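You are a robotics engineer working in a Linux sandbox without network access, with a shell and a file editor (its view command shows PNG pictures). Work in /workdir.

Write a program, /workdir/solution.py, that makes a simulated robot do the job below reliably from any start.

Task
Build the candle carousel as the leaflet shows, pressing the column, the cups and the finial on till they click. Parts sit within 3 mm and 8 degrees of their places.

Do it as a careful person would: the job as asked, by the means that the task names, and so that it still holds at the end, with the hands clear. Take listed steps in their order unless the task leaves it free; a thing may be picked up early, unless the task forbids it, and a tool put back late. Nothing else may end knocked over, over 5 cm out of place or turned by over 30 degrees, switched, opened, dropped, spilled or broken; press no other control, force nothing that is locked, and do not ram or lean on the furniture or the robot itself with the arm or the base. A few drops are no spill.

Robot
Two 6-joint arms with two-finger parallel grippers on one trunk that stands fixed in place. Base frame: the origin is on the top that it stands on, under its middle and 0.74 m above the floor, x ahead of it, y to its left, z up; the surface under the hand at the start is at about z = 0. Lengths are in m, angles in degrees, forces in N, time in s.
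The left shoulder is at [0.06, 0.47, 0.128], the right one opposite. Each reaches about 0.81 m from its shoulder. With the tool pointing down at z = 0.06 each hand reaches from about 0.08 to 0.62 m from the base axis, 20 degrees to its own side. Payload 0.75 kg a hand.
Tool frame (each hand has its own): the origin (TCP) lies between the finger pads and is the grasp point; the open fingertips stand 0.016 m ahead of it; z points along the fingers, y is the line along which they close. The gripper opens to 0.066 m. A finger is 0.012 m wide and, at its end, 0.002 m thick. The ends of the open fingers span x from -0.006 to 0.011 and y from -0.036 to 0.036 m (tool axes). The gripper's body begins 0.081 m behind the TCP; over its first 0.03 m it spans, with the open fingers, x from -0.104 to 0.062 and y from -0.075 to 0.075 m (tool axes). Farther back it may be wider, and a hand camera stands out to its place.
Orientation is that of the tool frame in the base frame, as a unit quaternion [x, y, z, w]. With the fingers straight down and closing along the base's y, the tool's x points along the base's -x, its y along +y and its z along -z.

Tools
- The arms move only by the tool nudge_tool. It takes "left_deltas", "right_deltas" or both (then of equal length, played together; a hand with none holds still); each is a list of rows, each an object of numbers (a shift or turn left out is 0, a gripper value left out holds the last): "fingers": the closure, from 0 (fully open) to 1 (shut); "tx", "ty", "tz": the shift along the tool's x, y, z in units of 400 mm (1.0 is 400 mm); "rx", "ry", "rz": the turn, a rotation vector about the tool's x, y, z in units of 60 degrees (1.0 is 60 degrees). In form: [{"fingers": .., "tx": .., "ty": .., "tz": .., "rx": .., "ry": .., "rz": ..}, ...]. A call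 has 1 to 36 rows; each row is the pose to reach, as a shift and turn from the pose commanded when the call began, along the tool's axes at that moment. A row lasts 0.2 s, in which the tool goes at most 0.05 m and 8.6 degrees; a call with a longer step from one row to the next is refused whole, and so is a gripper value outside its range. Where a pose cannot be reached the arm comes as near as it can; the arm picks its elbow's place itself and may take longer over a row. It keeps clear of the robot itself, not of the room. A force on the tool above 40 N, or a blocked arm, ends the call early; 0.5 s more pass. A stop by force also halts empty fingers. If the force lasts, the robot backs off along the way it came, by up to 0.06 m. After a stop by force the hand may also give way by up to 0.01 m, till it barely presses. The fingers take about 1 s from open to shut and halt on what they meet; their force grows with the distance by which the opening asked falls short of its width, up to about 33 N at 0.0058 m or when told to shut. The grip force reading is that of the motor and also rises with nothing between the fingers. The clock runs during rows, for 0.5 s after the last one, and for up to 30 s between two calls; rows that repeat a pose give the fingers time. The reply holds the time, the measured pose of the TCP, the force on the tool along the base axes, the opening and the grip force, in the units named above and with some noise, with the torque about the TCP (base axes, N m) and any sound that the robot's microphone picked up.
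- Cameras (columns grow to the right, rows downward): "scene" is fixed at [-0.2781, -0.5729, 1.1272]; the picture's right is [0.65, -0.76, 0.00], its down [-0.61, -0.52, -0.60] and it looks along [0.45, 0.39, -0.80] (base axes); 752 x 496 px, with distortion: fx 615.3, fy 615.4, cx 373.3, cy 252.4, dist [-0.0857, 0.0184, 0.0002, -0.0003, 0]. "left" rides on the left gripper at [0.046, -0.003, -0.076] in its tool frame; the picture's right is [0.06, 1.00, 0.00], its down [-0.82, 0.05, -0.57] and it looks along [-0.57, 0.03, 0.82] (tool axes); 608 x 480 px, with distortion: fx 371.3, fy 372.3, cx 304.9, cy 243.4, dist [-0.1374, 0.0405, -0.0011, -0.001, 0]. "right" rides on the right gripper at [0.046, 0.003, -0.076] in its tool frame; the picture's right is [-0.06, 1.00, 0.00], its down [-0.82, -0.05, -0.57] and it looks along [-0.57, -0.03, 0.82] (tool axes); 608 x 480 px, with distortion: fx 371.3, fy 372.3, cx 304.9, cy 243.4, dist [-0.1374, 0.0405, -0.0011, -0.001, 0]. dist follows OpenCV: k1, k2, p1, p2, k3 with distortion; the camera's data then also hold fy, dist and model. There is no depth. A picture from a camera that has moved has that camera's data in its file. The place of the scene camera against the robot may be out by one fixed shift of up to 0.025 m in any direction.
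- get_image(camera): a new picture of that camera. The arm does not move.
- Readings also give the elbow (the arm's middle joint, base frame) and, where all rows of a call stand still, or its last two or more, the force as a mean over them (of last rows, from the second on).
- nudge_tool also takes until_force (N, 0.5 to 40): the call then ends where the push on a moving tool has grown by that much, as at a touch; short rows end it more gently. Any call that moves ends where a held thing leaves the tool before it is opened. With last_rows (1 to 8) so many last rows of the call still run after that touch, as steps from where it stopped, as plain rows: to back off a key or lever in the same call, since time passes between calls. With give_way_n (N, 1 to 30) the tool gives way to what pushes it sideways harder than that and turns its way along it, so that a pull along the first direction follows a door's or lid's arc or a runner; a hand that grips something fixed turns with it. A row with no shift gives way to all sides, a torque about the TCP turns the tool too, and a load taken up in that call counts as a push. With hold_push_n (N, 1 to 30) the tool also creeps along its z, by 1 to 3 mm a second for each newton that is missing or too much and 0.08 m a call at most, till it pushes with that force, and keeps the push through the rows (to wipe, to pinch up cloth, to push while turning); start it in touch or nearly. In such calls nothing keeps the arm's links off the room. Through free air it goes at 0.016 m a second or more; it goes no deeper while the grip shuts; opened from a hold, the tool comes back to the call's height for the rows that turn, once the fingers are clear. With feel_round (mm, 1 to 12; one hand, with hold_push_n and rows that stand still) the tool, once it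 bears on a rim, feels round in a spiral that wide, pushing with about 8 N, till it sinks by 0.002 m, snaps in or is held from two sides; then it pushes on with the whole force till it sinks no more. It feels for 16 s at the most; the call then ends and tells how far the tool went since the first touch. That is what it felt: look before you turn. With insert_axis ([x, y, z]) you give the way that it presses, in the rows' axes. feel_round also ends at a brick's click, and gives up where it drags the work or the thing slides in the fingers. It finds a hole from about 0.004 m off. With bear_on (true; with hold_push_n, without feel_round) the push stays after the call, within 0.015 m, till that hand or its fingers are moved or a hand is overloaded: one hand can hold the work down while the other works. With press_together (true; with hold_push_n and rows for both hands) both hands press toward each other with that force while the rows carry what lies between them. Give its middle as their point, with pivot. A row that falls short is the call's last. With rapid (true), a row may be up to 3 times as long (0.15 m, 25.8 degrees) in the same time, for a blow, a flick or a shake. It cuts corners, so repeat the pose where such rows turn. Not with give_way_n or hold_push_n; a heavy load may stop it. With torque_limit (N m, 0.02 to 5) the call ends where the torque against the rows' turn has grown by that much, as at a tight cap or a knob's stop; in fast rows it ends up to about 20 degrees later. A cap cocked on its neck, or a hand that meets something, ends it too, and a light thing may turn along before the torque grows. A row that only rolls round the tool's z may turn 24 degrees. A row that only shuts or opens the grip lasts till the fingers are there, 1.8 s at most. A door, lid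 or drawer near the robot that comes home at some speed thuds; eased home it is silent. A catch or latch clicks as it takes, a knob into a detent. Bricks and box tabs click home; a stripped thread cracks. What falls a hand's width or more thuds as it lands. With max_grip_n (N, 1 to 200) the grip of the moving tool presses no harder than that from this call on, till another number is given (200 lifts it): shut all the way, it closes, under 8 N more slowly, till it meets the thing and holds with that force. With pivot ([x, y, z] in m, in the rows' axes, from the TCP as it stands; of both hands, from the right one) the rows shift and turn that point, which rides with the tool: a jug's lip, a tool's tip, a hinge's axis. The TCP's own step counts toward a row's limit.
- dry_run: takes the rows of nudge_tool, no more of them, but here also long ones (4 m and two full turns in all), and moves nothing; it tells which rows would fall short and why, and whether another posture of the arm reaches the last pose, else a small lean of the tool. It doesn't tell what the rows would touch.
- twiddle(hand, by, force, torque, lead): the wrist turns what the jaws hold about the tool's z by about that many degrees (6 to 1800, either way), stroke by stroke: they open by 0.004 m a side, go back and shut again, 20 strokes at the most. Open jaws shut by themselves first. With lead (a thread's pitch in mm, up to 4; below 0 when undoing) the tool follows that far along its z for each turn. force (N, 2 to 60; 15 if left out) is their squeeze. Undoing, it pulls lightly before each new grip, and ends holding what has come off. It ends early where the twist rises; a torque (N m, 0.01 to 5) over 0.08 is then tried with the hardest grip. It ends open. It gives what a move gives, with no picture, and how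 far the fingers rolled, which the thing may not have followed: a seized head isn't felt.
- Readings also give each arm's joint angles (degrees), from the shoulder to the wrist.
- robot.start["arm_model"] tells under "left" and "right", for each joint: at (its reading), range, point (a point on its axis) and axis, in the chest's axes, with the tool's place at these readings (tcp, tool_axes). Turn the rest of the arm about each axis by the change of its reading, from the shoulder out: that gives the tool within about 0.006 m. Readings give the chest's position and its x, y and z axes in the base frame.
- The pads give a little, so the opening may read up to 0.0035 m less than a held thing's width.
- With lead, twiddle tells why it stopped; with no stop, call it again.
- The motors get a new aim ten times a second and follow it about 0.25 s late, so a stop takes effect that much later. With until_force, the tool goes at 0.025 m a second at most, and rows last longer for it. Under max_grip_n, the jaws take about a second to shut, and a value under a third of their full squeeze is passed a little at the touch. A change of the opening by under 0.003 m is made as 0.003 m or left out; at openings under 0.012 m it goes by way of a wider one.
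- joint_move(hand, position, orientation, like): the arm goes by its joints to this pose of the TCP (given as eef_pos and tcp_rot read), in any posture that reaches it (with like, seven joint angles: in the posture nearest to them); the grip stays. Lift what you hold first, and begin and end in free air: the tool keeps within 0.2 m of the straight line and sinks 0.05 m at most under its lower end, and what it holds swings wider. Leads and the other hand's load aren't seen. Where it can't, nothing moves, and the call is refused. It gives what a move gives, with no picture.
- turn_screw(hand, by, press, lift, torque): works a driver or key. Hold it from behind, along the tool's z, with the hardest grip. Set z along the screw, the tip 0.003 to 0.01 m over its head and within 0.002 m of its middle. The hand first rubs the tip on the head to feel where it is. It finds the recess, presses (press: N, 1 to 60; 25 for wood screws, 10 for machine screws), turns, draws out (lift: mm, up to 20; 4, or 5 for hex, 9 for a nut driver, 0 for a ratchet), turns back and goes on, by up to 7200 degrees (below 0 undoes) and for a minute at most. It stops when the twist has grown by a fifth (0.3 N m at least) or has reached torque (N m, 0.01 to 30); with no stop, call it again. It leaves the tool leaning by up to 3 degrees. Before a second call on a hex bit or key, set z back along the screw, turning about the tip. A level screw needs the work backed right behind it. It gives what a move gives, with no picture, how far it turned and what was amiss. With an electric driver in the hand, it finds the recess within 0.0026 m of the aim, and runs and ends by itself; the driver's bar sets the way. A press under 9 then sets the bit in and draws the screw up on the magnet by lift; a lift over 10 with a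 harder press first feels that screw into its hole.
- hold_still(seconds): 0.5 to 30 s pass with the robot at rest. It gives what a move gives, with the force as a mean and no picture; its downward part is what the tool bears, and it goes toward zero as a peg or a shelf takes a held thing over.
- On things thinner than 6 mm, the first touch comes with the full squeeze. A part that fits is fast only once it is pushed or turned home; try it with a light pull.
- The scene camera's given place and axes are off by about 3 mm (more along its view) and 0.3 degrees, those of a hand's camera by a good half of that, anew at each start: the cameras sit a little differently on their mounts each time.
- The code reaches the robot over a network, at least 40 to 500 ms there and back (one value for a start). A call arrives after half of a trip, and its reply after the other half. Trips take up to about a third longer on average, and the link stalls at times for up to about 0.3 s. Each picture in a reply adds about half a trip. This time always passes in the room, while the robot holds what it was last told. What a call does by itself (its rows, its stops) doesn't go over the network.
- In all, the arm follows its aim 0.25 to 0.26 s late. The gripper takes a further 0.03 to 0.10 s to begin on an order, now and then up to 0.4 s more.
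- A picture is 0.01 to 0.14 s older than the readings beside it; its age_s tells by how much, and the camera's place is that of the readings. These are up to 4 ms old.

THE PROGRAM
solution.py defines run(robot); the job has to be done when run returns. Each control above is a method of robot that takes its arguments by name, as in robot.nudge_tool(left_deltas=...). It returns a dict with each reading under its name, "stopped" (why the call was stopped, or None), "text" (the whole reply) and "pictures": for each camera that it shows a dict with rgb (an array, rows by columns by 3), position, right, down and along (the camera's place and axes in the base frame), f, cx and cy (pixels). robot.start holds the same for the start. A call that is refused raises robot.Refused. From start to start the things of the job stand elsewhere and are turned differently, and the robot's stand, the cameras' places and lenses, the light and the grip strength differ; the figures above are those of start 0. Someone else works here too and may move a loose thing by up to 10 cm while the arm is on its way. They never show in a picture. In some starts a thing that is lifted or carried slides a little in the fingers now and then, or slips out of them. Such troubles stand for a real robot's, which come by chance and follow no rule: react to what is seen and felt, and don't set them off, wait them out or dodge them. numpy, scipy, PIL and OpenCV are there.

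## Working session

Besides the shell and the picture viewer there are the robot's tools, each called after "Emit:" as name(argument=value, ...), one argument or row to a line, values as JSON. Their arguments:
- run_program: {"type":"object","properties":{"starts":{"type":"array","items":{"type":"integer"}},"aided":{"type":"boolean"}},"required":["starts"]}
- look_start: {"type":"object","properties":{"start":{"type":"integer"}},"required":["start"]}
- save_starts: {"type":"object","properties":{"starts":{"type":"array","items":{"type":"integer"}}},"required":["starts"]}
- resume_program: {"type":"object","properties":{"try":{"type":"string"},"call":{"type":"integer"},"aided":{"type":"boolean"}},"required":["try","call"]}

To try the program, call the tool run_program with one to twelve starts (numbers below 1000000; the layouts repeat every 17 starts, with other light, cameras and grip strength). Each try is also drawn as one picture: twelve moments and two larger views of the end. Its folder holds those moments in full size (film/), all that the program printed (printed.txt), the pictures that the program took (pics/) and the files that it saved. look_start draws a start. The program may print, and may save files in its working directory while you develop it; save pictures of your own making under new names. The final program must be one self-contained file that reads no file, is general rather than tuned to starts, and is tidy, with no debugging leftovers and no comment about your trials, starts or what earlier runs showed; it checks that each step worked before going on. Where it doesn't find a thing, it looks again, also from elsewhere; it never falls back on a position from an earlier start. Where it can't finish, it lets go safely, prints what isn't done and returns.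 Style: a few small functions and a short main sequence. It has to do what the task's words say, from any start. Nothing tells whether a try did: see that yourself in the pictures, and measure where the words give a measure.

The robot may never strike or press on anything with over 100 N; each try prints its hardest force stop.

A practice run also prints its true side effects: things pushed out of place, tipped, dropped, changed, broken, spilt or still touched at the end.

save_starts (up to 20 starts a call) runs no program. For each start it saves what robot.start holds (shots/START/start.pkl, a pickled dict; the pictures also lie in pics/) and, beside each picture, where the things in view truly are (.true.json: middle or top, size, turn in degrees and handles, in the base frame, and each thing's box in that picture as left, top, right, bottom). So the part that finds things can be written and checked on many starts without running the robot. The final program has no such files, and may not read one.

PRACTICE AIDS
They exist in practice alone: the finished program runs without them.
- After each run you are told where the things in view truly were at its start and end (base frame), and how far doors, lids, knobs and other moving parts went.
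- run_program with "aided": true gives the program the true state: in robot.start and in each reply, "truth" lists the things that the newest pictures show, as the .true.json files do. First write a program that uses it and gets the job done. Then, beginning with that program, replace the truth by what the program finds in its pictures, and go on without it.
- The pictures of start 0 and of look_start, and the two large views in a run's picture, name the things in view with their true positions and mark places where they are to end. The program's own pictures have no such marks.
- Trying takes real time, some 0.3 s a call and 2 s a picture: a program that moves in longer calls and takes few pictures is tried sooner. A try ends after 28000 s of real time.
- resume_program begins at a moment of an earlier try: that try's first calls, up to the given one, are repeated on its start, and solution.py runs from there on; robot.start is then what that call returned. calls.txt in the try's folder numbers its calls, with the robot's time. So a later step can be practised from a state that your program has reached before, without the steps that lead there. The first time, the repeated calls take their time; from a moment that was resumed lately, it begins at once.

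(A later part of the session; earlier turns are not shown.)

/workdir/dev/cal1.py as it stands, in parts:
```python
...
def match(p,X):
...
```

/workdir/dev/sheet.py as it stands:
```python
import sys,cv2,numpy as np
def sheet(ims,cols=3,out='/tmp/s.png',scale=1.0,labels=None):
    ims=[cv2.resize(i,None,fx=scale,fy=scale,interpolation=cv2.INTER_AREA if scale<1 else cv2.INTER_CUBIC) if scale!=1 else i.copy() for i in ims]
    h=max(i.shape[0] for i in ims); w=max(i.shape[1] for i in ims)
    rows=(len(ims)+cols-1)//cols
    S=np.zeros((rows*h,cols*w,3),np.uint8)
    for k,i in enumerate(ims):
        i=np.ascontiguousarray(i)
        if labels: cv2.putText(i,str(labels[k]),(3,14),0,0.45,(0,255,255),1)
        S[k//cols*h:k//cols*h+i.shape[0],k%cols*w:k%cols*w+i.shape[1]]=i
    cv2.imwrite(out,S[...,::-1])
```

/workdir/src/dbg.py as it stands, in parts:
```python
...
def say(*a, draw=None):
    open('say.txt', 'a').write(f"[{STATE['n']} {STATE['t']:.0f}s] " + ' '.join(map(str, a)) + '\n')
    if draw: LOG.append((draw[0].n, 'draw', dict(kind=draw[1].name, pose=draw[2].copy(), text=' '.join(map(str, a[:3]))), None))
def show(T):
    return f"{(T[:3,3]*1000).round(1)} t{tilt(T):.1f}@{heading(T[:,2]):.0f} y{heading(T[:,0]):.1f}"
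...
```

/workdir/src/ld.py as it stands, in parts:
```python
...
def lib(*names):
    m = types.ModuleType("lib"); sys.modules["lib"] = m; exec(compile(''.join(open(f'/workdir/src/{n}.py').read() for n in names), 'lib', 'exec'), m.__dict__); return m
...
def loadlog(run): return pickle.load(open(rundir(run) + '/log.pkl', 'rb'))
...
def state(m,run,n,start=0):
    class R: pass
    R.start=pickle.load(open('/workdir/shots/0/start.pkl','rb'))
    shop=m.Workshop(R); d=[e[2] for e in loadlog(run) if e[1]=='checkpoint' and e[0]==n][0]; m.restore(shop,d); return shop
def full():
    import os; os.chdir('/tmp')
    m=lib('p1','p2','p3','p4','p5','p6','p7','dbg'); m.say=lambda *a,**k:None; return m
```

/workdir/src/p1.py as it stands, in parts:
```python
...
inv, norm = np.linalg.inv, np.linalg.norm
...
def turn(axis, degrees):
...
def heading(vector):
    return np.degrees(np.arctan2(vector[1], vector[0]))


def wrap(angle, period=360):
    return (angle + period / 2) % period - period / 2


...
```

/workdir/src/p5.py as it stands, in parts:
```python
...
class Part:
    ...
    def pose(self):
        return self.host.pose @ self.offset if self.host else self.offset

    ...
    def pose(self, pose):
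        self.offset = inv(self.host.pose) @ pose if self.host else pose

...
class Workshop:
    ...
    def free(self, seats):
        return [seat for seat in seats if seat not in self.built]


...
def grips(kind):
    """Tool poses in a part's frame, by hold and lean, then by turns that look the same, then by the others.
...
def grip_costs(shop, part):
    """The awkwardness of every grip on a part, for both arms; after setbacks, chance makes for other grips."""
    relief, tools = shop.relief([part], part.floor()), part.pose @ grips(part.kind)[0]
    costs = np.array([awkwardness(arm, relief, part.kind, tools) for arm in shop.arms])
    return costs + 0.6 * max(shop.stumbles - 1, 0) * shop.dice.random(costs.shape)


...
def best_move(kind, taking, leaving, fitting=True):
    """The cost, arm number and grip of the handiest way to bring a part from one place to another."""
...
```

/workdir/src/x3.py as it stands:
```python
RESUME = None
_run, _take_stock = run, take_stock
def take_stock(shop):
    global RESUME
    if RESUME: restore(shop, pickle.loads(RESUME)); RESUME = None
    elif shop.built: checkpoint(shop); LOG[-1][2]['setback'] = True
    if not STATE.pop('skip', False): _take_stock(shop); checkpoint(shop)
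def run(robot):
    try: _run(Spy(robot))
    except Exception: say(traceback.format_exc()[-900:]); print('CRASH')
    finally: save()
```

```bash
cd /workdir/src; n=$(grep -n "no hand can" ../runs/025_start363/say.txt | head -1 | sed -E 's/.*:\[([0-9]+) .*/\1/'); ../sy 025_start363 $((n-50)) 1566 "down|examine|hover|search|detour|^end" | cut -c1-135 | head -75
```

```text
859 grasp err [-0.2 -0.6 1.4] [2.5, 1.2, -1.5] [31 41 62 16 103 31]
862 hold vane 1.00 0.15 1 open 0.0098 [-0 0 -0.1] [0 -0.3 -0.2]
862 to [329 78 205] t1.6@-112 y-91 True
865 hold vane 1.00 0.14 1 open 0.0098 [0 0 -0] [-0 -0 -0.1]
865 host hub 0.77 0.54 [1.2 -0.8 2] [331 108 188] t2.1@162 y-1.5 1
868 hold vane 1.00 0.14 1 open 0.0098 [0 0 -0] [-0 0 -0.1]
868 host hub 0.75 0.43 [-0.4 0.6 -0.6] [331 108 187] t1.7@164 y-1.5 1
886 touch vane True [-0.5 0.2]
890 host hub 0.82 0.49 [-0.4 0.3 0.4] [330 108 188] t2.8@-99 y-5.2 1
890 TURN -135 0.5269221644640465 left [355 90 205] t4.6@-68 y-35
895 host hub 0.81 0.26 [-0.6 0.6 -1.1] [330 109 187] t2.2@-113 y-5.1 1
906 host hub 0.69 0.28 [-0.1 -0.9 0.4] [330 108 187] t2.8@169 y-63 1
906 SETBACK no hand can bring a vane to its seat
917 host star base 0.85 0.47 [0.2 -0.6 -0.4] [331 108 12] t0.1@23 y-0.1 1
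917 host hub 0.66 0.68 [0.6 1.2 -0.2] [331 109 187] t3.4@-163 y-63 1
917 TURN -75 0.16500527616689956 left [303 95 203] t6.0@-159 y-153
922 host hub 0.76 0.58 [-1.5 -0.7 0.3] [330 108 187] t2.5@-170 y-63 1
933 host hub 0.77 0.58 [-0.5 -1.1 0.8] [330 109 188] t3.1@104 y-126 1
933 SETBACK no hand can bring a vane to its seat
943 host star base 0.86 0.53 [-0.2 -0.3 -0.4] [330 108 12] t0.1@43 y-0.2 1
943 host hub 0.66 0.71 [0.6 -0.7 -0.7] [330 108 186] t1.9@107 y-126 1
943 MOVE vane right from [405 -130 42] t2.8@20 y-0.5 to [271 -202 27] t38@121 y47 False lean -30
946 refit vane 0.96 0.83 [-0.7 -0.3 -1] [404 -130 41] t2.7@-4 y-0.7
949 refit vane 0.95 0.69 [0.3 0.2 -1.4] [404 -130 40] t2.1@-5 y-0.7
952 grasp err [-0.5 -0.8 0.4] [-1.6, -0.4, 1.3] [32 19 100 35 49 103]
955 hold vane 0.87 0.52 1 open 0.0108 [-0.1 0.3 -1.8] [-0.8 0.4 0.3]
955 to [271 -202 27] t38@121 y47 False
958 hold vane 0.88 0.53 1 open 0.0108 [0.8 0.3 0.7] [-1 0 0.3]
973 refit vane 0.29 0.99 [1.7 2.6 -1.6] [273 -200 25] t31@125 y54
973 SETBACK a vane is not where it was
984 host star base 0.77 0.37 [-0.1 0.4 -1.3] [330 108 10] t0.1@59 y-0.2 1
984 host hub 0.54 0.73 [1 -0.4 0.3] [331 108 186] t1.9@108 y-126 30
1041 MOVE vane left from [326 77 210] t2.4@-113 y-95 to [327 78 204] t1.2@-137 y-96 True lean 15
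1046 refit vane 0.97 0.92 [0.1 2.2 -1.3] [326 79 208] t0.9@-152 y-96
1049 refit vane 0.96 0.89 [0.1 -0.5 -1.6] [326 78 207] t0.9@173 y-96
1053 grasp err [0.5 -0.3 -0.2] [1.6, -2.7, -0.5] [51 14 70 10 84 -45]
1056 hold vane 0.89 0.36 1 open 0.0098 [-0.1 0.1 0.2] [-0.1 -0.2 0.3]
1056 to [327 78 204] t1.2@-137 y-96 True
1058 hold vane 0.75 0.18 40 open 0.0098 [-0.3 0.2 0.2] [-0.2 -0.2 -0.1]
1058 host hub 0.85 0.36 [-0.6 0.3 0.5] [330 108 186] t2.5@97 y-127 1
1061 hold vane 0.84 0.35 1 open 0.0098 [0.2 0.1 0] [-0 0.1 0.2]
1061 host hub 0.84 0.11 [0.1 -0.2 0.6] [330 108 187] t2.5@99 y-127 1
1078 touch vane True [0.1 -0.2]
1082 host hub 0.82 0.19 [0.3 0.1 -0.2] [331 108 187] t1.3@-179 y-130 1
1082 MOVE vane right from [264 -199 18] t89@140 y50 to [471 -50 27] t38@-8 y-82 False lean 90
1088 refit vane 0.93 0.99 [0.6 -0.5 3.5] [264 -199 21] t89@141 y51
1091 refit vane 0.96 0.98 [-0 0.9 -3.4] [264 -198 18] t89@141 y50
1095 grasp err [0.2 -0.8 -0.1] [1.9, 0.8, 0.4] [57 2.5 127 -3.7 38 -79]
1098 hold vane 0.95 0.78 1 open 0.0108 [1.1 -0.1 -1.8] [-0.5 -0.1 -0.4]
1098 to [471 -50 27] t38@-8 y-82 False
1102 hold vane 0.84 0.78 3 open 0.0108 [0 -0 0.2] [-0.4 -0 -0.4]
1114 refit vane 0.18 1.00 [-0 1.9 2.5] [471 -48 29] t37@-5 y-79
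1114 SETBACK a vane is not where it was
1125 host star base 0.84 0.42 [0.1 -0.2 1.8] [330 108 12] t0.1@36 y-0.2 1
1125 host hub 0.65 0.68 [0.1 0.6 -1.4] [331 109 187] t2.7@-163 y-129 1
1133 SETBACK no hand can bring a vane to its seat
1142 host star base 0.75 0.49 [0.2 -0.3 0.2] [331 108 12] t0.1@28 y-0.2 1
1142 host hub 0.67 0.71 [-1.1 -0.4 -0.3] [330 108 187] t2.3@-149 y-129 1
1142 SETBACK no hand can bring a vane to its seat
1151 host star base 0.74 0.37 [-0.3 0.7 -1.9] [330 109 11] t0.1@37 y-0.2 1
1151 host hub 0.57 0.71 [1.3 -0.5 0.5] [331 108 186] t1.8@-146 y-129 30
1151 MOVE vane left from [325 76 208] t5.4@-111 y-99 to [325 77 203] t4.1@-119 y-99 True lean 15
1158 refit vane 0.95 0.91 [-0.1 2.4 -1.3] [325 79 206] t3.9@-123 y-99
1161 refit vane 0.96 0.90 [0.4 -1.1 -2.4] [325 78 204] t3.2@-136 y-99
1165 grasp err [-0.7 0 -0.3] [1.6, -2.3, 2.2] [52 15 67 8.5 86 -47]
1168 hold vane 0.68 0.18 40 open 0.0098 [-0.7 0.4 -0.3] [-0.5 -0.7 0.4]
1168 to [325 77 203] t4.1@-119 y-99 True
1170 hold vane 0.57 0.18 40 open 0.0098 [0 0.5 0] [-0.6 0.1 0.6]
1170 host hub 0.18 0.21 [2 -2.5 0.4] [333 106 186] t3.8@-80 y-132 30
1170 SETBACK the hub is not where it was
1181 host star base 0.84 0.63 [0.3 -0.8 1.8] [331 108 12] t0.1@25 y-0.3 1
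1181 host hub 0.12 0.68 [-0.9 1.3 -1.5] [331 109 186] t3.7@-124 y-69 30
1264 hold vane 0.62 0.18 40 open 0.0098 [-0.2 0.4 -0.4] [-0.4 -0.7 0.7]
1264 to [326 77 205] t4.1@-118 y-100 True
1267 hold vane 0.70 0.18 40 open 0.0098 [0.1 0.4 -0.2] [-0.6 -0.4 0.3]
```

```bash
cd /workdir/src; cat > t32.py <<'EOF'
"""where successful insertions ended, in the frame of the line of sight"""
from ld import *
import re
m=lib('p1','p2','p3'); kind=sys.argv[2]; K={k.name:k for k in vars(m).values() if isinstance(k,m.Kind)}; rows=[]
for d in sorted(glob.glob(f'/workdir/runs/{sys.argv[1]}*')):
    run=d.split('/')[-1]; L=loadlog(run); nums=lambda s:[float(x) for x in re.findall(r'-?\d+\.?\d*',s)]; miss=0; drift=np.zeros(3)
    for x in (re.match(r'\[(\d+) \d+s\] (.*)',l) for l in open(d+'/say.txt')):
        if not x: continue
        n,t=int(x[1]),x[2]
        if t.startswith('MOVE'): miss=0; drift=np.zeros(3); lean=t.split()[-1]
        if t.startswith('hold'): drift+=nums(t.split('[')[1])[:3]; sh=t.split()[2]
        if t.startswith('hover'): spot=nums(t)[:2]
        if t.startswith('end'): end=nums(t)
        if t.startswith('touch '+kind):
            if 'False' in t: miss+=1; continue
            hold=[e for e in L if e[1]=='draw' and e[0]<=n and e[2]['text'].startswith('hold')][-1]; v=[e for e in L if e[1]=='view' and e[0]==hold[0]][0][2]
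            ray=hold[2]['pose'][:3,3]-v['pose'][:3,3]; ray/=m.norm(ray); az=m.heading(ray); e=np.r_[np.add(spot,end[:2]),0]; el=np.degrees(np.arcsin(-ray[2]))
            r=(m.turn('z',-az)[:3,:3]@e)[:2]; own=(m.turn('z',-m.heading(hold[2]['pose'][:,0]))[:3,:3]@e)[:2]; rel=m.wrap(az-m.heading(hold[2]['pose'][:,0]))
            rows.append([*r,end[2],*own,el])
            if miss or len(sys.argv)>3: print(run[-3:],n,v['side'][0]+lean,'miss',miss,f'el {el:.0f} rel {rel:.0f}','ray',r.round(1),'z',end[2],'own',own.round(1),'drift',drift.round(1),sh)
rows=np.array(rows); print('mean',rows.mean(0),'sd',rows.std(0))
EOF
export OMP_NUM_THREADS=1; python t32.py 025 finial a; python t32.py 025 vane; python t32.py 025 candle; python t32.py 025 cup
```

```text
358 990 r-60 miss 0 el 66 rel 6 ray [0.8 0.2] z 0.4 own [0.7 0.2] drift [ 1.  -0.1 -1.6] 0.94
360 1058 r-60 miss 0 el 60 rel 2 ray [ 1.3 -0.8] z -0.1 own [ 1.3 -0.8] drift [-1.2 -1.2  0.8] 0.96
361 941 l-60 miss 0 el 61 rel -5 ray [ 1.1 -1. ] z -0.6 own [ 1.  -1.1] drift [-0.3  0.2 -1.3] 0.99
366 1135 r30 miss 0 el 44 rel 4 ray [-0.2  0.6] z 0.2 own [-0.3  0.6] drift [ 0.4  0.7 -0.6] 0.93
366 1234 l30 miss 3 el 40 rel -170 ray [ 1.4 -0.7] z 0.1 own [-1.5  0.5] drift [-0.6  2.4  0. ] 0.98
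367 1066 l30 miss 0 el 39 rel -2 ray [1.3 0.5] z 0.9 own [1.3 0.5] drift [-0.7  0.1 -0.1] 0.98
367 1130 l30 miss 0 el 44 rel -12 ray [ 0.6 -0.5] z 0.9 own [ 0.5 -0.6] drift [-0.2 -1.2 -1. ] 0.99
368 1280 l60 miss 8 el 15 rel 2 ray [2.8 0.2] z 0.0 own [2.8 0.3] drift [-0.6  1.7  1.4] 0.99
369 990 l60 miss 4 el 15 rel 4 ray [3.5 0.2] z -0.1 own [3.5 0.4] drift [-0.7 -1.9  0.9] 0.99
370 962 l60 miss 2 el 14 rel 1 ray [ 2.1 -1.6] z 0.7 own [ 2.1 -1.5] drift [-0.6  0.   1.8] 0.98
370 1035 l30 miss 0 el 40 rel -126 ray [0.8 0.1] z 0.9 own [-0.4 -0.7] drift [ 0.8 -1.8 -1.2] 0.99
370 1111 r45 miss 1 el 32 rel 8 ray [1.9 0.4] z -0.5 own [1.8 0.7] drift [-0.6  1.2 -0.4] 0.90
370 1182 r45 miss 0 el 30 rel 27 ray [ 0.8 -0.1] z 0.9 own [0.8 0.3] drift [-2.2  0.9 -1.2] 0.88
370 1736 r30 miss 1 el 39 rel -160 ray [ 1.1 -0.2] z 0.1 own [-1.1 -0.2] drift [-1.  -0.1 -0.3] 0.93
373 963 l-60 miss 0 el 61 rel -2 ray [1.2 0. ] z -0.8 own [ 1.2 -0. ] drift [ 0.5  0.2 -0.1] 1.00
373 1032 l30 miss 0 el 40 rel 177 ray [0.8 0.1] z 0.3 own [-0.8 -0. ] drift [-0.4 -0.4 -0.9] 1.00
mean [ 1.31 -0.16  0.21  0.81 -0.1  39.8 ] sd [ 0.86  0.58  0.54  1.33  0.64 15.89]
359 769 l45 miss 2 el 26 rel -91 ray [-2.3  0.6] z 1.6 own [0.6 2.3] drift [-0.6  4.2  6.4] 0.94
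359 872 r15 miss 1 el 54 rel -98 ray [-2.9 -0.9] z 1.2 own [-0.6  3. ] drift [ 1.3  2.1 -2.1] 0.88
360 788 l45 miss 2 el 27 rel -90 ray [-2.1 -0.8] z 0.9 own [-0.9  2.1] drift [0.5 1.3 3.6] 0.93
361 685 l30 miss 1 el 42 rel 95 ray [0.8 0.9] z -0.1 own [-1.   0.7] drift [ 0.1  0.5 -1.1] 0.89
361 861 l30 miss 1 el 41 rel -91 ray [-1.6 -0.6] z -0.1 own [-0.5  1.6] drift [0.9 1.3 0.3] 0.88
364 894 l30 miss 2 el 42 rel -91 ray [-1.  -1.1] z -0.1 own [-1.1  1. ] drift [ 0.7  1.6 -1.6] 0.82
366 821 r30 miss 7 el 41 rel -94 ray [-1.2 -0.8] z 0.6 own [-0.7  1.2] drift [ 0.7  1.8 -1.9] 0.87
366 898 r15 miss 2 el 57 rel -96 ray [-3.6 -0.4] z 2.2 own [0.  3.6] drift [ 0.9  1.2 -2.3] 0.79
366 970 r30 miss 2 el 43 rel 91 ray [-1.2  0.1] z 1.1 own [-0.1 -1.2] drift [ 0.4 -0.8  1.8] 0.86
368 1013 l30 miss 1 el 41 rel -90 ray [-1.1 -0.7] z 0.1 own [-0.7  1.1] drift [1.  1.4 0. ] 0.79
mean [-1.18 -0.18 -0.09 -0.38  0.39 49.1 ] sd [ 1.02  0.66  1.13  0.43  1.55 10.45]
363 473 l0 miss 1 el 71 rel 160 ray [-0.1  0.5] z 0.1 own [-0.1 -0.5] drift [-0.2  1.8  0.3] 0.84
364 701 l0 miss 1 el 70 rel 3 ray [0.2 0.2] z -2.3 own [0.2 0.2] drift [-1.3  1.2 -0.8] 0.94
364 771 l0 miss 2 el 74 rel -171 ray [-1.  -0.7] z 0.4 own [0.8 0.9] drift [ 2.7  1.7 -2.2] 0.76
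366 567 l0 miss 1 el 67 rel -176 ray [1.1 0.1] z 0.6 own [-1.1 -0.1] drift [ 1.1  2.6 -1.8] 0.80
mean [ 0.19  0.02 -0.29 -0.08  0.15 62.12] sd [ 0.96  0.47  1.    0.91  0.58 10.44]
358 233 l45 miss 1 el 31 rel -6 ray [-1.5  0.1] z 1.8 own [-1.4  0.3] drift [ 1.5 -0.7 -2.1] 0.53
358 296 r30 miss 1 el 40 rel -6 ray [-2.1 -1.1] z -2.1 own [-2.2 -0.9] drift [ 2.6  0.  -1.2] 0.62
360 312 r0 miss 2 el 59 rel -12 ray [-0.9  0.1] z 0.2 own [-0.9  0.2] drift [-0.1 -0.1 -1.6] 0.73
367 239 l45 miss 1 el 30 rel -7 ray [-1.1  0.1] z 2.3 own [-1.1  0.2] drift [ 1.1 -0.7 -2.9] 0.63
367 500 r0 miss 2 el 60 rel 84 ray [-1.7 -0.4] z -1.2 own [ 0.2 -1.7] drift [ 0.5 -0.4 -2.1] 0.76
mean [ 0.13 -0.07 -0.42  0.03 -0.   57.33] sd [ 1.05  0.46  1.33  0.84  0.79 12.44]
```

```bash
cd /workdir/src; OMP_NUM_THREADS=1 python - <<'EOF'
from ld import *
m=full()
L=loadlog('025_start363'); print([e[0] for e in L if e[1]=='checkpoint' and 650<e[0]<960])
for n in (906,):
    shop=state(m,'025_start363',n); seats=shop.free(shop.steps[4]); hub=seats[0].host; off=hub.offset
    v=[p for p in shop.loose if p.kind is m.VANE]; print(len(seats),[m.show(p.pose) for p in v]); tk=m.grip_costs(shop,v[0]); T,R=m.grips(m.VANE)
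    lean=lambda g:round(np.degrees(np.arctan2(-g[2,0],-g[2,2])))
    for a in range(2): print('take',a,[(lean(T[i,0,j]),j*90,round(tk[a,i,0,j],1)) for i in range(len(T)) for j in range(4) if np.isfinite(tk[a,i,0,j]) and R[i,j]<100])
    for ang in range(-180,180,10):
        hub.offset=off@m.turn('z',ang); lv=m.grip_costs(shop,seats[0]); c=m.best_move(m.VANE,tk,lv)
        s=[(lean(T[i,0,j]),j*90,round(lv[1,i,0,j],1)) for i in range(len(T)) for j in range(4) if np.isfinite(lv[1,i,0,j]) and R[i,j]<100]
        print(ang,round(m.heading(seats[0].pose[:,0])),round(c[0],1),c[1],sorted(set(s))[:9]) if s else None
EOF
../sy 025_start363 640 890 "" "MOVE|TURN" | cut -c1-120
```

```text
[683, 725, 767, 805, 846, 890, 906, 906, 917, 933, 933, 943]
1 ['[ 405.  -130.4   42.6] t2.8@20 y-0.5']
take 0 []
take 1 [(0, 0, np.float64(0.1)), (0, 90, np.float64(0.3)), (0, 180, np.float64(0.1)), (0, 270, np.float64(0.3)), (15, 0, np.float64(0.1)), (15, 90, np.float64(0.3)), (15, 180, np.float64(0.1)), (15, 270, np.float64(0.3)), (30, 0, np.float64(0.1)), (30, 90, np.float64(0.3)), (45, 0, np.float64(0.1)), (45, 90, np.float64(0.3)), (60, 0, np.float64(0.1)), (60, 90, np.float64(0.3)), (-60, 180, np.float64(0.1)), (-45, 180, np.float64(0.1)), (-45, 270, np.float64(0.3)), (-30, 180, np.float64(0.1)), (-30, 270, np.float64(0.3)), (-15, 0, np.float64(0.2)), (-15, 180, np.float64(0.1)), (-15, 270, np.float64(0.3)), (0, 0, np.float64(0.1)), (0, 90, np.float64(0.3)), (0, 180, np.float64(0.1)), (0, 270, np.float64(0.3)), (15, 0, np.float64(0.1)), (15, 90, np.float64(0.3)), (15, 180, np.float64(0.2)), (15, 270, np.float64(0.3)), (30, 0, np.float64(0.1)), (30, 90, np.float64(0.3)), (45, 0, np.float64(0.1)), (45, 90, np.float64(0.3)), (60, 0, np.float64(0.1)), (60, 90, np.float64(0.3)), (-60, 180, np.float64(0.1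)), (-45, 180, np.float64(0.1)), (-45, 270, np.float64(0.3)), (-30, 180, np.float64(0.1)), (-30, 270, np.float64(0.3)), (-15, 0, np.float64(0.2)), (-15, 180, np.float64(0.1)), (-15, 270, np.float64(0.3))]
-170 -144 inf 0 [(-30, 0, np.float64(1.3)), (-30, 0, np.float64(1.7)), (45, 180, np.float64(0.6))]
-160 -134 inf 0 [(-60, 0, np.float64(0.3)), (-45, 0, np.float64(0.2)), (-45, 0, np.float64(0.6)), (-30, 0, np.float64(0.3)), (-30, 0, np.float64(0.7)), (30, 180, np.float64(0.7)), (30, 180, np.float64(1.1)), (45, 180, np.float64(0.2)), (45, 180, np.float64(0.6))]
-150 -124 inf 0 [(-60, 0, np.float64(0.8)), (-60, 0, np.float64(1.2)), (-45, 0, np.float64(0.4)), (-45, 0, np.float64(0.8)), (-30, 0, np.float64(1.0)), (-30, 0, np.float64(1.4)), (30, 180, np.float64(0.3)), (30, 180, np.float64(0.7)), (45, 180, np.float64(0.3))]
-140 -114 inf 0 [(30, 180, np.float64(0.7)), (45, 180, np.float64(0.3)), (45, 180, np.float64(0.7))]
-130 -104 inf 0 [(-60, 0, np.float64(0.8)), (-60, 0, np.float64(1.2)), (-45, 0, np.float64(0.8)), (-30, 0, np.float64(1.2)), (30, 180, np.float64(0.8)), (45, 180, np.float64(0.7)), (60, 180, np.float64(0.8)), (60, 180, np.float64(1.2))]
-120 -94 inf 0 [(-60, 0, np.float64(0.3)), (-60, 0, np.float64(0.7)), (-45, 0, np.float64(0.7)), (-30, 0, np.float64(0.9)), (30, 180, np.float64(1.4)), (45, 180, np.float64(0.7)), (60, 180, np.float64(0.3)), (60, 180, np.float64(0.7))]
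-110 -84 inf 0 [(-60, 0, np.float64(0.3)), (-60, 0, np.float64(0.7)), (-45, 0, np.float64(0.7)), (-30, 0, np.float64(3.0)), (45, 180, np.float64(0.7)), (60, 180, np.float64(0.3)), (60, 180, np.float64(0.7))]
-100 -74 inf 0 [(-60, 0, np.float64(0.3)), (-60, 0, np.float64(0.7)), (-45, 0, np.float64(0.3)), (-45, 0, np.float64(0.7)), (45, 180, np.float64(0.7)), (60, 180, np.float64(0.3)), (60, 180, np.float64(0.7))]
-90 -64 inf 0 [(-60, 0, np.float64(0.2)), (-60, 0, np.float64(0.6)), (60, 180, np.float64(0.2)), (60, 180, np.float64(0.6))]
683 MOVE vane right from [404 -254 40] t2.5@33 y-0.1 to [357 93 204] t2.5@-1 y-31 True lean 45
725 MOVE vane left from [408 408 40] t2.3@19 y-0.4 to [304 93 205] t2.6@-100 y-151 True lean 15
767 MOVE vane left from [407 346 40] t2.3@9 y-0.4 to [357 123 205] t1.4@-21 y28 True lean 15
805 MOVE vane left from [408 470 41] t2.9@1 y-0.3 to [303 125 205] t1.9@105 y149 True lean 0
846 MOVE vane right from [404 -192 41] t2.5@29 y-0.2 to [329 78 205] t1.6@-112 y-91 True lean -30
890 TURN -135 0.5269221644640465 left [355 90 205] t4.6@-68 y-35
```

```bash
cd /workdir/src; ../sy 025_start367 0 3000 "" "SETB|host star base 0\.[0-4]" | cut -c1-120; ../sy 025_start373 0 3000 "" "SETB" | cut -c1-100;  ../sy 025_start358 0 3000 "" "SETB" | cut -c1-100; n=$(grep "SETBACK the star" ../runs/025_start367/say.txt | sed -E 's/^\[([0-9]+) .*/\1/'); OMP_NUM_THREADS=1 python dr.py 025_start359 1003f 025_start367 ${n}f 025_start369 995f 2>&1 | tail -1; OMP_NUM_THREADS=1 python dr.py 025_start359 1003f 025_start367 ${n}f 025_start369 1011f
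```

```text
401 host star base 0.40 0.18 [-2.1 1.5 -0.1] [333 7.8 10] t0.2@60 y0.5 1
401 SETBACK the star base is not where it was
1083 SETBACK the finial did not stay in its seat
754 SETBACK the right hand does not get to its place
987 SETBACK the finial did not stay in its seat
319 SETBACK the right arm does not reach that far
ValueError: 995 is not in list
```

View /tmp/a.png

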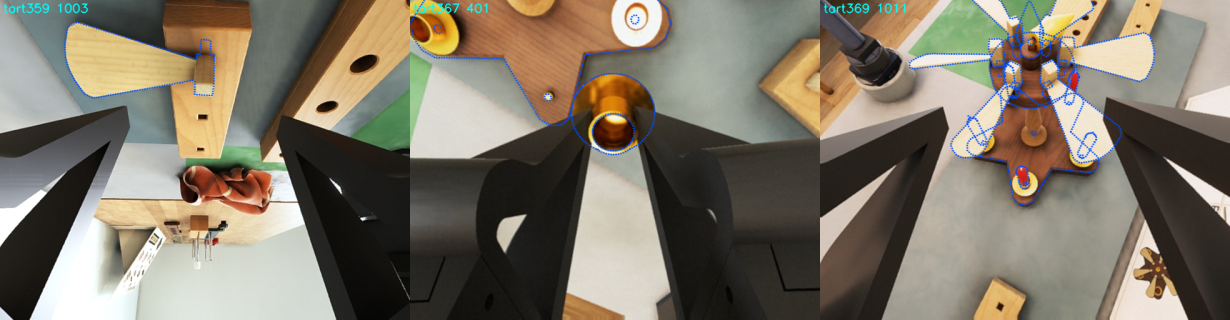

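```bash
cd /workdir/src; wc -l p*.py dbg.py x3.py; cat p1.py
```

```text
   319 p1.py
    96 p2.py
    85 p2a.py
   257 p3.py
   213 p3_old.py
   176 p4.py
   311 p5.py
   406 p5_old.py
   220 p5_v2.py
   333 p6.py
   252 p6_v2.py
   135 p7.py
    13 pk.py
    11 plot.py
    57 dbg.py
    11 x3.py
  2895 total
"""Builds the candle carousel with two arms, guided by the hand cameras.

Poses are 4x4 matrices in the base frame, lengths are metres, angles degrees.
"""
import contextlib
import copy
import functools
import itertools
from dataclasses import dataclass, field, replace

import cv2
import numpy as np
from scipy.optimize import least_squares, linear_sum_assignment
from scipy.spatial import ConvexHull, cKDTree
from scipy.spatial.transform import Rotation

inv, norm = np.linalg.inv, np.linalg.norm
MM = 0.001


class Setback(Exception):
    """A step did not work, so things have to be looked at anew."""


# ---------------------------------------------------------------- geometry

def turn(axis, degrees):
    i, j = {"x": (1, 2), "y": (2, 0), "z": (0, 1)}[axis]
    angle = np.radians(degrees)
    pose = np.zeros(np.shape(angle) + (4, 4)) + np.eye(4)
    pose[..., i, i] = pose[..., j, j] = np.cos(angle)
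    pose[..., j, i], pose[..., i, j] = np.sin(angle), -np.sin(angle)
    return pose


def shift(x=0.0, y=0.0, z=0.0):
    pose = np.eye(4)
    pose[:3, 3] = x, y, z
    return pose


def motion(six):
    """Pose from a shift and a rotation vector."""
    pose = shift(*six[:3])
    pose[:3, :3] = Rotation.from_rotvec(six[3:], degrees=True).as_matrix()
    return pose


def rotation_vector(pose):
    return Rotation.from_matrix(pose[..., :3, :3]).as_rotvec(degrees=True)


def apply(pose, points):
    return np.asarray(points) @ np.swapaxes(pose[..., :3, :3], -1, -2) + pose[..., None, :3, 3]


def placed(pose, pieces):
    return [apply(pose, piece) for piece in pieces]


def heading(vector):
    return np.degrees(np.arctan2(vector[1], vector[0]))


def wrap(angle, period=360):
    return (angle + period / 2) % period - period / 2


def tilt(pose):
    return np.degrees(np.arccos(np.clip(pose[2, 2], -1, 1)))


def ring(radius, z, count, first=0):
    angles = np.radians(first + np.arange(count) * 360 / count)
    return np.c_[radius * np.cos(angles), radius * np.sin(angles), np.full(count, z)]


def pointing_down(azimuth, lean):
    """Tool axes with the fingers down, their tips swung toward the azimuth by lean."""
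    return turn("z", azimuth) @ turn("y", 180 - lean)


# -------------------------------------------------------------------- arms

ELBOW, FOREARM, HAND = np.array([0.05955, 0, 0.3]), 0.3, 0.1997
JOINT_RANGE = np.array([[-100, -85, 24, -150, 12, -170], [100, 66, 165, 150, 121, 170]])
JOINT_SAG = np.array([0, 0.15, 0.17, 0.75, 0.25, 0])            # degrees per N m of own weight
JOINT_PLAY = np.array([0.3, 0.72, 0.5, 0.12, 0.08, 0.26])       # lag by friction, degrees
JOINT_GIVE = np.array([1.3, 0.22, 0.25, 1.1, 0.37, 1.5])        # degrees per N m of outer load
TRIM_GAIN = np.repeat([0.5, 0.25], 3)                           # share of a miss that is taken for a lasting one
ERROR_SPREAD = np.repeat([3, 0.5, 10 * MM, 0.5, 1.5 * MM, 0.2], [6, 6, 3, 3, 3, 3])


def link_frames(sign, joints):
    """Frames of the six joints and of the tool, from the shoulder."""
    links = [np.eye(4), np.eye(4), shift(*ELBOW), shift(z=FOREARM), np.eye(4), np.eye(4)]
    frames = [np.eye(4)]
    for link, axis, angle in zip(links, "zyyzyz", np.moveaxis(joints, -1, 0)):
        frames.append(frames[-1] @ link @ turn(axis, angle * sign if axis == "z" else angle))
    return np.stack(frames[1:] + [frames[-1] @ shift(z=HAND)], -3)


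def joint_angles(sign, tool):
    """Joint angles that bring the tool to a pose seen from the shoulder; NaN out of reach."""
    x, y, z = np.moveaxis(tool[..., :3, 3] - HAND * tool[..., :3, 2], -1, 0)
    upper, crook = norm(ELBOW), np.arctan2(ELBOW[0], ELBOW[2])
    cosine = (x * x + y * y + z * z - upper ** 2 - FOREARM ** 2) / (2 * upper * FOREARM)
    bend = np.arccos(np.where(abs(cosine) < 1, cosine, np.nan))
    rise = np.arctan2(np.hypot(x, y), z) - np.arctan2(FOREARM * np.sin(bend), upper + FOREARM * cosine)
    waist, shoulder, elbow = np.degrees([np.arctan2(y, x), rise - crook, bend + crook])
    wrist = turn("y", -shoulder - elbow) @ turn("z", -waist) @ tool
    roll = np.degrees(np.arctan2(wrist[..., 1, 2], wrist[..., 0, 2]))
    pitch = np.degrees(np.arccos(np.clip(wrist[..., 2, 2], -1, 1)))
    spin = np.degrees(np.arctan2(wrist[..., 2, 1], -wrist[..., 2, 0]))
    return np.stack([sign * waist, shoulder, elbow, sign * roll, pitch, sign * spin], -1)


def joint_axes(sign, frames):
    return np.where(np.array([1, 0, 0, 1, 0, 1])[:, None], sign * frames[..., :6, :3, 2], frames[..., :6, :3, 1])


def jacobian(sign, frames, point):
    """How far a point that rides on the tool moves per radian of each joint (6 x 3)."""
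    return np.cross(joint_axes(sign, frames), point[..., None, :] - frames[..., :6, :3, 3])


def weight_torque(sign, joints):
    frames = link_frames(sign, joints)
    masses = [(1, ELBOW / 2), (2, [0, 0, FOREARM / 2]), (6, [-0.02, 0, -0.11])]
    return sum(-0.8 * 9.81 * (np.arange(6) <= link)
               * jacobian(sign, frames, apply(frames[..., link, :, :], [centre])[..., 0, :])[..., 2]
               for link, centre in masses)


def in_range(joints, leeway=0):
    return np.all((joints >= JOINT_RANGE[0] - leeway) & (joints <= JOINT_RANGE[1] + leeway), -1)


def subdivide(waypoints, step):
    legs = [np.linspace(a, b, int(abs(b - a).max() / step) + 2)[1:] for a, b in zip(waypoints, waypoints[1:])]
    return np.concatenate([waypoints[:1]] + legs)


def camera_pose(picture):
    pose = shift(*picture["position"])
    pose[:3, :3] = Rotation.from_matrix(np.transpose([picture[k] for k in ("right", "down", "along")])).as_matrix()
    return pose


class Arm:
    """One arm, moved and read in true poses: its calibration, sag and friction are allowed for."""

    def __init__(self, robot, side):
        self.robot, self.side, self.reply = robot, side, robot.start
        self.sign = -1 if side == "left" else 1
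        self.shoulder = shift(0.06, -0.47 * self.sign, 0.128)
        self.zero = np.zeros(3)                     # how far the position readings are off the camera's given places
        self.mount = inv(self.read_pose()) @ camera_pose(robot.start["pictures"][side])
        self.errors = np.zeros(len(ERROR_SPREAD))   # joint offsets, joint give, base pose, camera pose
        self.jaws = np.eye(4)                       # the fingers' true frame on the wrist's tool frame
        self.trim, self.rising = np.zeros(6), np.zeros(6, bool)
        self.load, self.clicked = None, False       # the part in the hand, posed in the tool frame
        self.aim, self.aim_known = self.read_joints(self.read_pose()), False

    def read(self, name):
        return self.reply[f"{self.side}_{name}"]

    def read_pose(self):
        rotation = Rotation.from_quat(self.read("tcp_rot")).as_rotvec(degrees=True)
        return motion(np.r_[self.read("eef_pos") - self.zero, rotation])

    def align(self, views):
        """Tells the camera's mount from the readings' fixed shift, by views with the hand turned many ways."""
        reads, cameras = np.array([view.read for view in views]), np.array([view.given for view in views])
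        terms = np.c_[reads[:, :3, :3].reshape(-1, 3), np.tile(np.eye(3), (len(views), 1))]
        shifts = np.linalg.lstsq(terms, (cameras - reads)[:, :3, 3].ravel(), rcond=None)[0]
        self.mount = motion(np.r_[shifts[:3], rotation_vector(inv(reads) @ cameras).mean(0)])
        self.zero, self.aim_known = self.zero - shifts[3:], False

    def read_joints(self, read_pose):
        return joint_angles(self.sign, inv(self.shoulder) @ read_pose)

    def misreading(self, joints):
        return self.errors[:6] + self.errors[6:12] * weight_torque(self.sign, joints)

    def base(self):
        return self.shoulder @ motion(self.errors[12:18])

    def frames(self, joints):
        frames = self.base() @ link_frames(self.sign, joints)
        frames[..., -1, :, :] = frames[..., -1, :, :] @ self.jaws
        return frames

    def solve(self, tool):
        return joint_angles(self.sign, inv(self.base()) @ tool @ inv(self.jaws))

    def reach(self, tools):
        joints = self.solve(tools)
        if not in_range(joints, 3).all():
            raise Setback(f"the {self.side} arm does not reach that far")
        return joints

    def joints(self):
        read = self.read_joints(self.read_pose())
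        return read + self.misreading(read)

    def tool(self):
        return self.frames(self.joints())[-1]

    def lens(self):
        """The camera's pose on the tool."""
        return inv(self.jaws) @ motion(self.errors[18:]) @ self.mount

    def true_camera(self, given):
        read = self.read_joints(given @ inv(self.mount))
        return self.frames(read + self.misreading(read))[..., -1, :, :] @ self.lens()

    def ideal_aim(self, joints):
        """What a frictionless arm would have to be told to stand at these joint angles."""
        read = joints - self.misreading(joints - self.misreading(joints))
        return read - JOINT_SAG * weight_torque(self.sign, read)

    def call(self, rows, **options):
        self.reply = self.robot.nudge_tool(**{self.side + "_deltas": rows}, **options)
        self.clicked |= "snap" in self.reply["text"] or "click" in self.reply["text"]
        if self.reply["stopped"] or "out of reach" in self.reply["text"]:
            self.aim, self.aim_known = self.ideal_aim(self.joints()), False
            raise Setback(f"the {self.side} arm fell short: {self.reply['stopped'] or 'out of reach'}")

    def send(self, aims, pace=1.0, rest=0):
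        """Plays a path of aimed joint angles as rows."""
        aims = subdivide(np.vstack([self.aim, aims]), 0.5)
        poses = link_frames(self.sign, aims)[:, -1]
        steps = inv(poses[:-1]) @ poses[1:]
        length = np.maximum(norm(steps[:, :3, 3], axis=1) / 0.036, norm(rotation_vector(steps), axis=1) / 6)
        marks = [*np.flatnonzero(np.diff(np.r_[0, np.cumsum(length / pace) // 1])[:-1]) + 1] + [-1] * (1 + rest)
        for first in range(0, len(marks), 16):
            chunk = marks[first:first + 16]
            deltas = inv(link_frames(self.sign, self.aim)[-1]) @ poses[chunk]
            rows = np.c_[deltas[:, :3, 3] / 0.4, rotation_vector(deltas) / 60].tolist()
            self.call([dict(zip(("tx", "ty", "tz", "rx", "ry", "rz"), row)) for row in rows])
            self.aim = aims[chunk[-1]]

    def follow(self, path, pace=1.0, rest=0):
        """Moves through true joint angles, leading each joint by its friction lag."""
        lags = []
        for step in np.diff(np.vstack([self.joints(), path]), axis=0):
            self.rising = np.where(abs(step) > 0.02, step > 0, self.rising)
            lags.append(np.where(self.rising, JOINT_PLAY, -JOINT_PLAY) + self.trim)
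        self.send(self.ideal_aim(np.array(path)) + lags, pace, rest)

    def glide(self, goal, pace=0.5):
        """Moves the tool straight to a pose."""
        start = self.tool()
        change = np.r_[(inv(start) @ goal)[:3, 3], rotation_vector(inv(start) @ goal)]
        shares = np.linspace(0, 1, int(norm(change[:3]) / 0.01) + 2)[1:]
        self.follow(self.reach(start @ np.array([motion(share * change) for share in shares])), pace, rest=1)

    def correct(self, goal, point):
        """One step toward a tool pose; the stiffly running joints move only as far as this point needs them."""
        joints = self.joints()
        frames, wanted = self.frames(joints), self.reach(goal) - joints
        effect = np.c_[np.radians(jacobian(self.sign, frames, apply(frames[-1], [point])[0])) * [1, 1, 0.4] / MM,
                       0.4 * joint_axes(self.sign, frames)]
        options = []
        for moving in (np.array(big + (True,) * 3) for big in itertools.product((False, True), repeat=3)):
            steps = np.linalg.lstsq(effect.T * moving, wanted @ effect, rcond=1e-3)[0] * moving
            doubt = moving * np.where((steps > 0) == self.rising, 0.08, 0.16) * norm(effect, axis=1)
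            options.append((norm(np.r_[(wanted - steps) @ effect, doubt[:3]]), moving, steps))
        _, moving, steps = min(options, key=lambda option: option[0])
        self.rising = np.where(moving, steps > 0, self.rising)
        lead = np.where(self.rising, JOINT_PLAY, -JOINT_PLAY) * np.where(moving, 0.8, 0.3)
        self.send(self.ideal_aim(joints + steps) + lead + self.trim, rest=1)
        self.trim = np.clip(self.trim + moving * TRIM_GAIN * (joints + steps - self.joints()), -0.6, 0.6)

    def settle(self, goal, point=(0, 0, 0), within=0.6 * MM):
        """Corrects till this point of the tool stands where the goal puts it."""
        for attempt in range(8):
            miss = (apply(goal, [point]) - apply(self.tool(), [point]))[0]
            askew = norm(rotation_vector(inv(self.tool()) @ goal))
            if norm(miss * [1, 1, 0.3]) < within * (1 + attempt / 8) and askew < 1.6:
                return
            self.correct(goal, point)

    def plunger(self, point):
        """Gives a function that sinks the tool from here, steers this point of it aside and bears down on it."""
        joints, tool = self.joints(), self.tool()
        frames = self.frames(joints)
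        levers, axes = jacobian(self.sign, frames, apply(tool, [point])[0]), joint_axes(self.sign, frames)
        slope = np.degrees(np.linalg.solve(np.c_[levers, axes].T, [0, 0, -1, 0, 0, 0]))
        willing = np.r_[np.clip(abs(slope[:3]) / 100, 0.1, 1), 1, 1, 1]
        steer = np.degrees(np.linalg.pinv(np.c_[levers, 0.02 * axes].T * willing, 0.06)[:, :2].T * willing)
        start = self.ideal_aim(joints) + np.clip(slope / 100, -0.8, 0.8) * JOINT_PLAY + self.trim
        self.rising = slope > 0

        def plunge(depth, aside=(0, 0), force=0):
            self.send(start + slope * depth + aside @ steer - JOINT_GIVE * levers[:, 2] * force, 0.3, rest=1)
        return plunge

    def relax(self):
        """Takes the push off the tool."""
        self.send(self.ideal_aim(self.joints()) + self.trim, 0.3)

    def resume_aim(self):
        """Ties the aim to a known pose again; the hand has to be in free air."""
        if not self.aim_known:
            aim = self.ideal_aim(self.joints())
            pose = self.shoulder @ link_frames(self.sign, aim)[-1]
            self.reply = self.robot.joint_move(
                hand=self.side, position=(pose[:3, 3] + self.zero).tolist(), like=np.insert(aim, 2, 0).tolist(),
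                orientation=Rotation.from_matrix(pose[:3, :3]).as_quat().tolist())
            self.aim, self.aim_known = aim, True

    def set_opening(self, width, **options):
        self.call([{"fingers": float(np.clip(1 - width / 0.066, 0, 1))}] * 2, **options)

    def look(self):
        picture = self.robot.get_image(camera=self.side)["pictures"][self.side]
        return View(picture, self)
```

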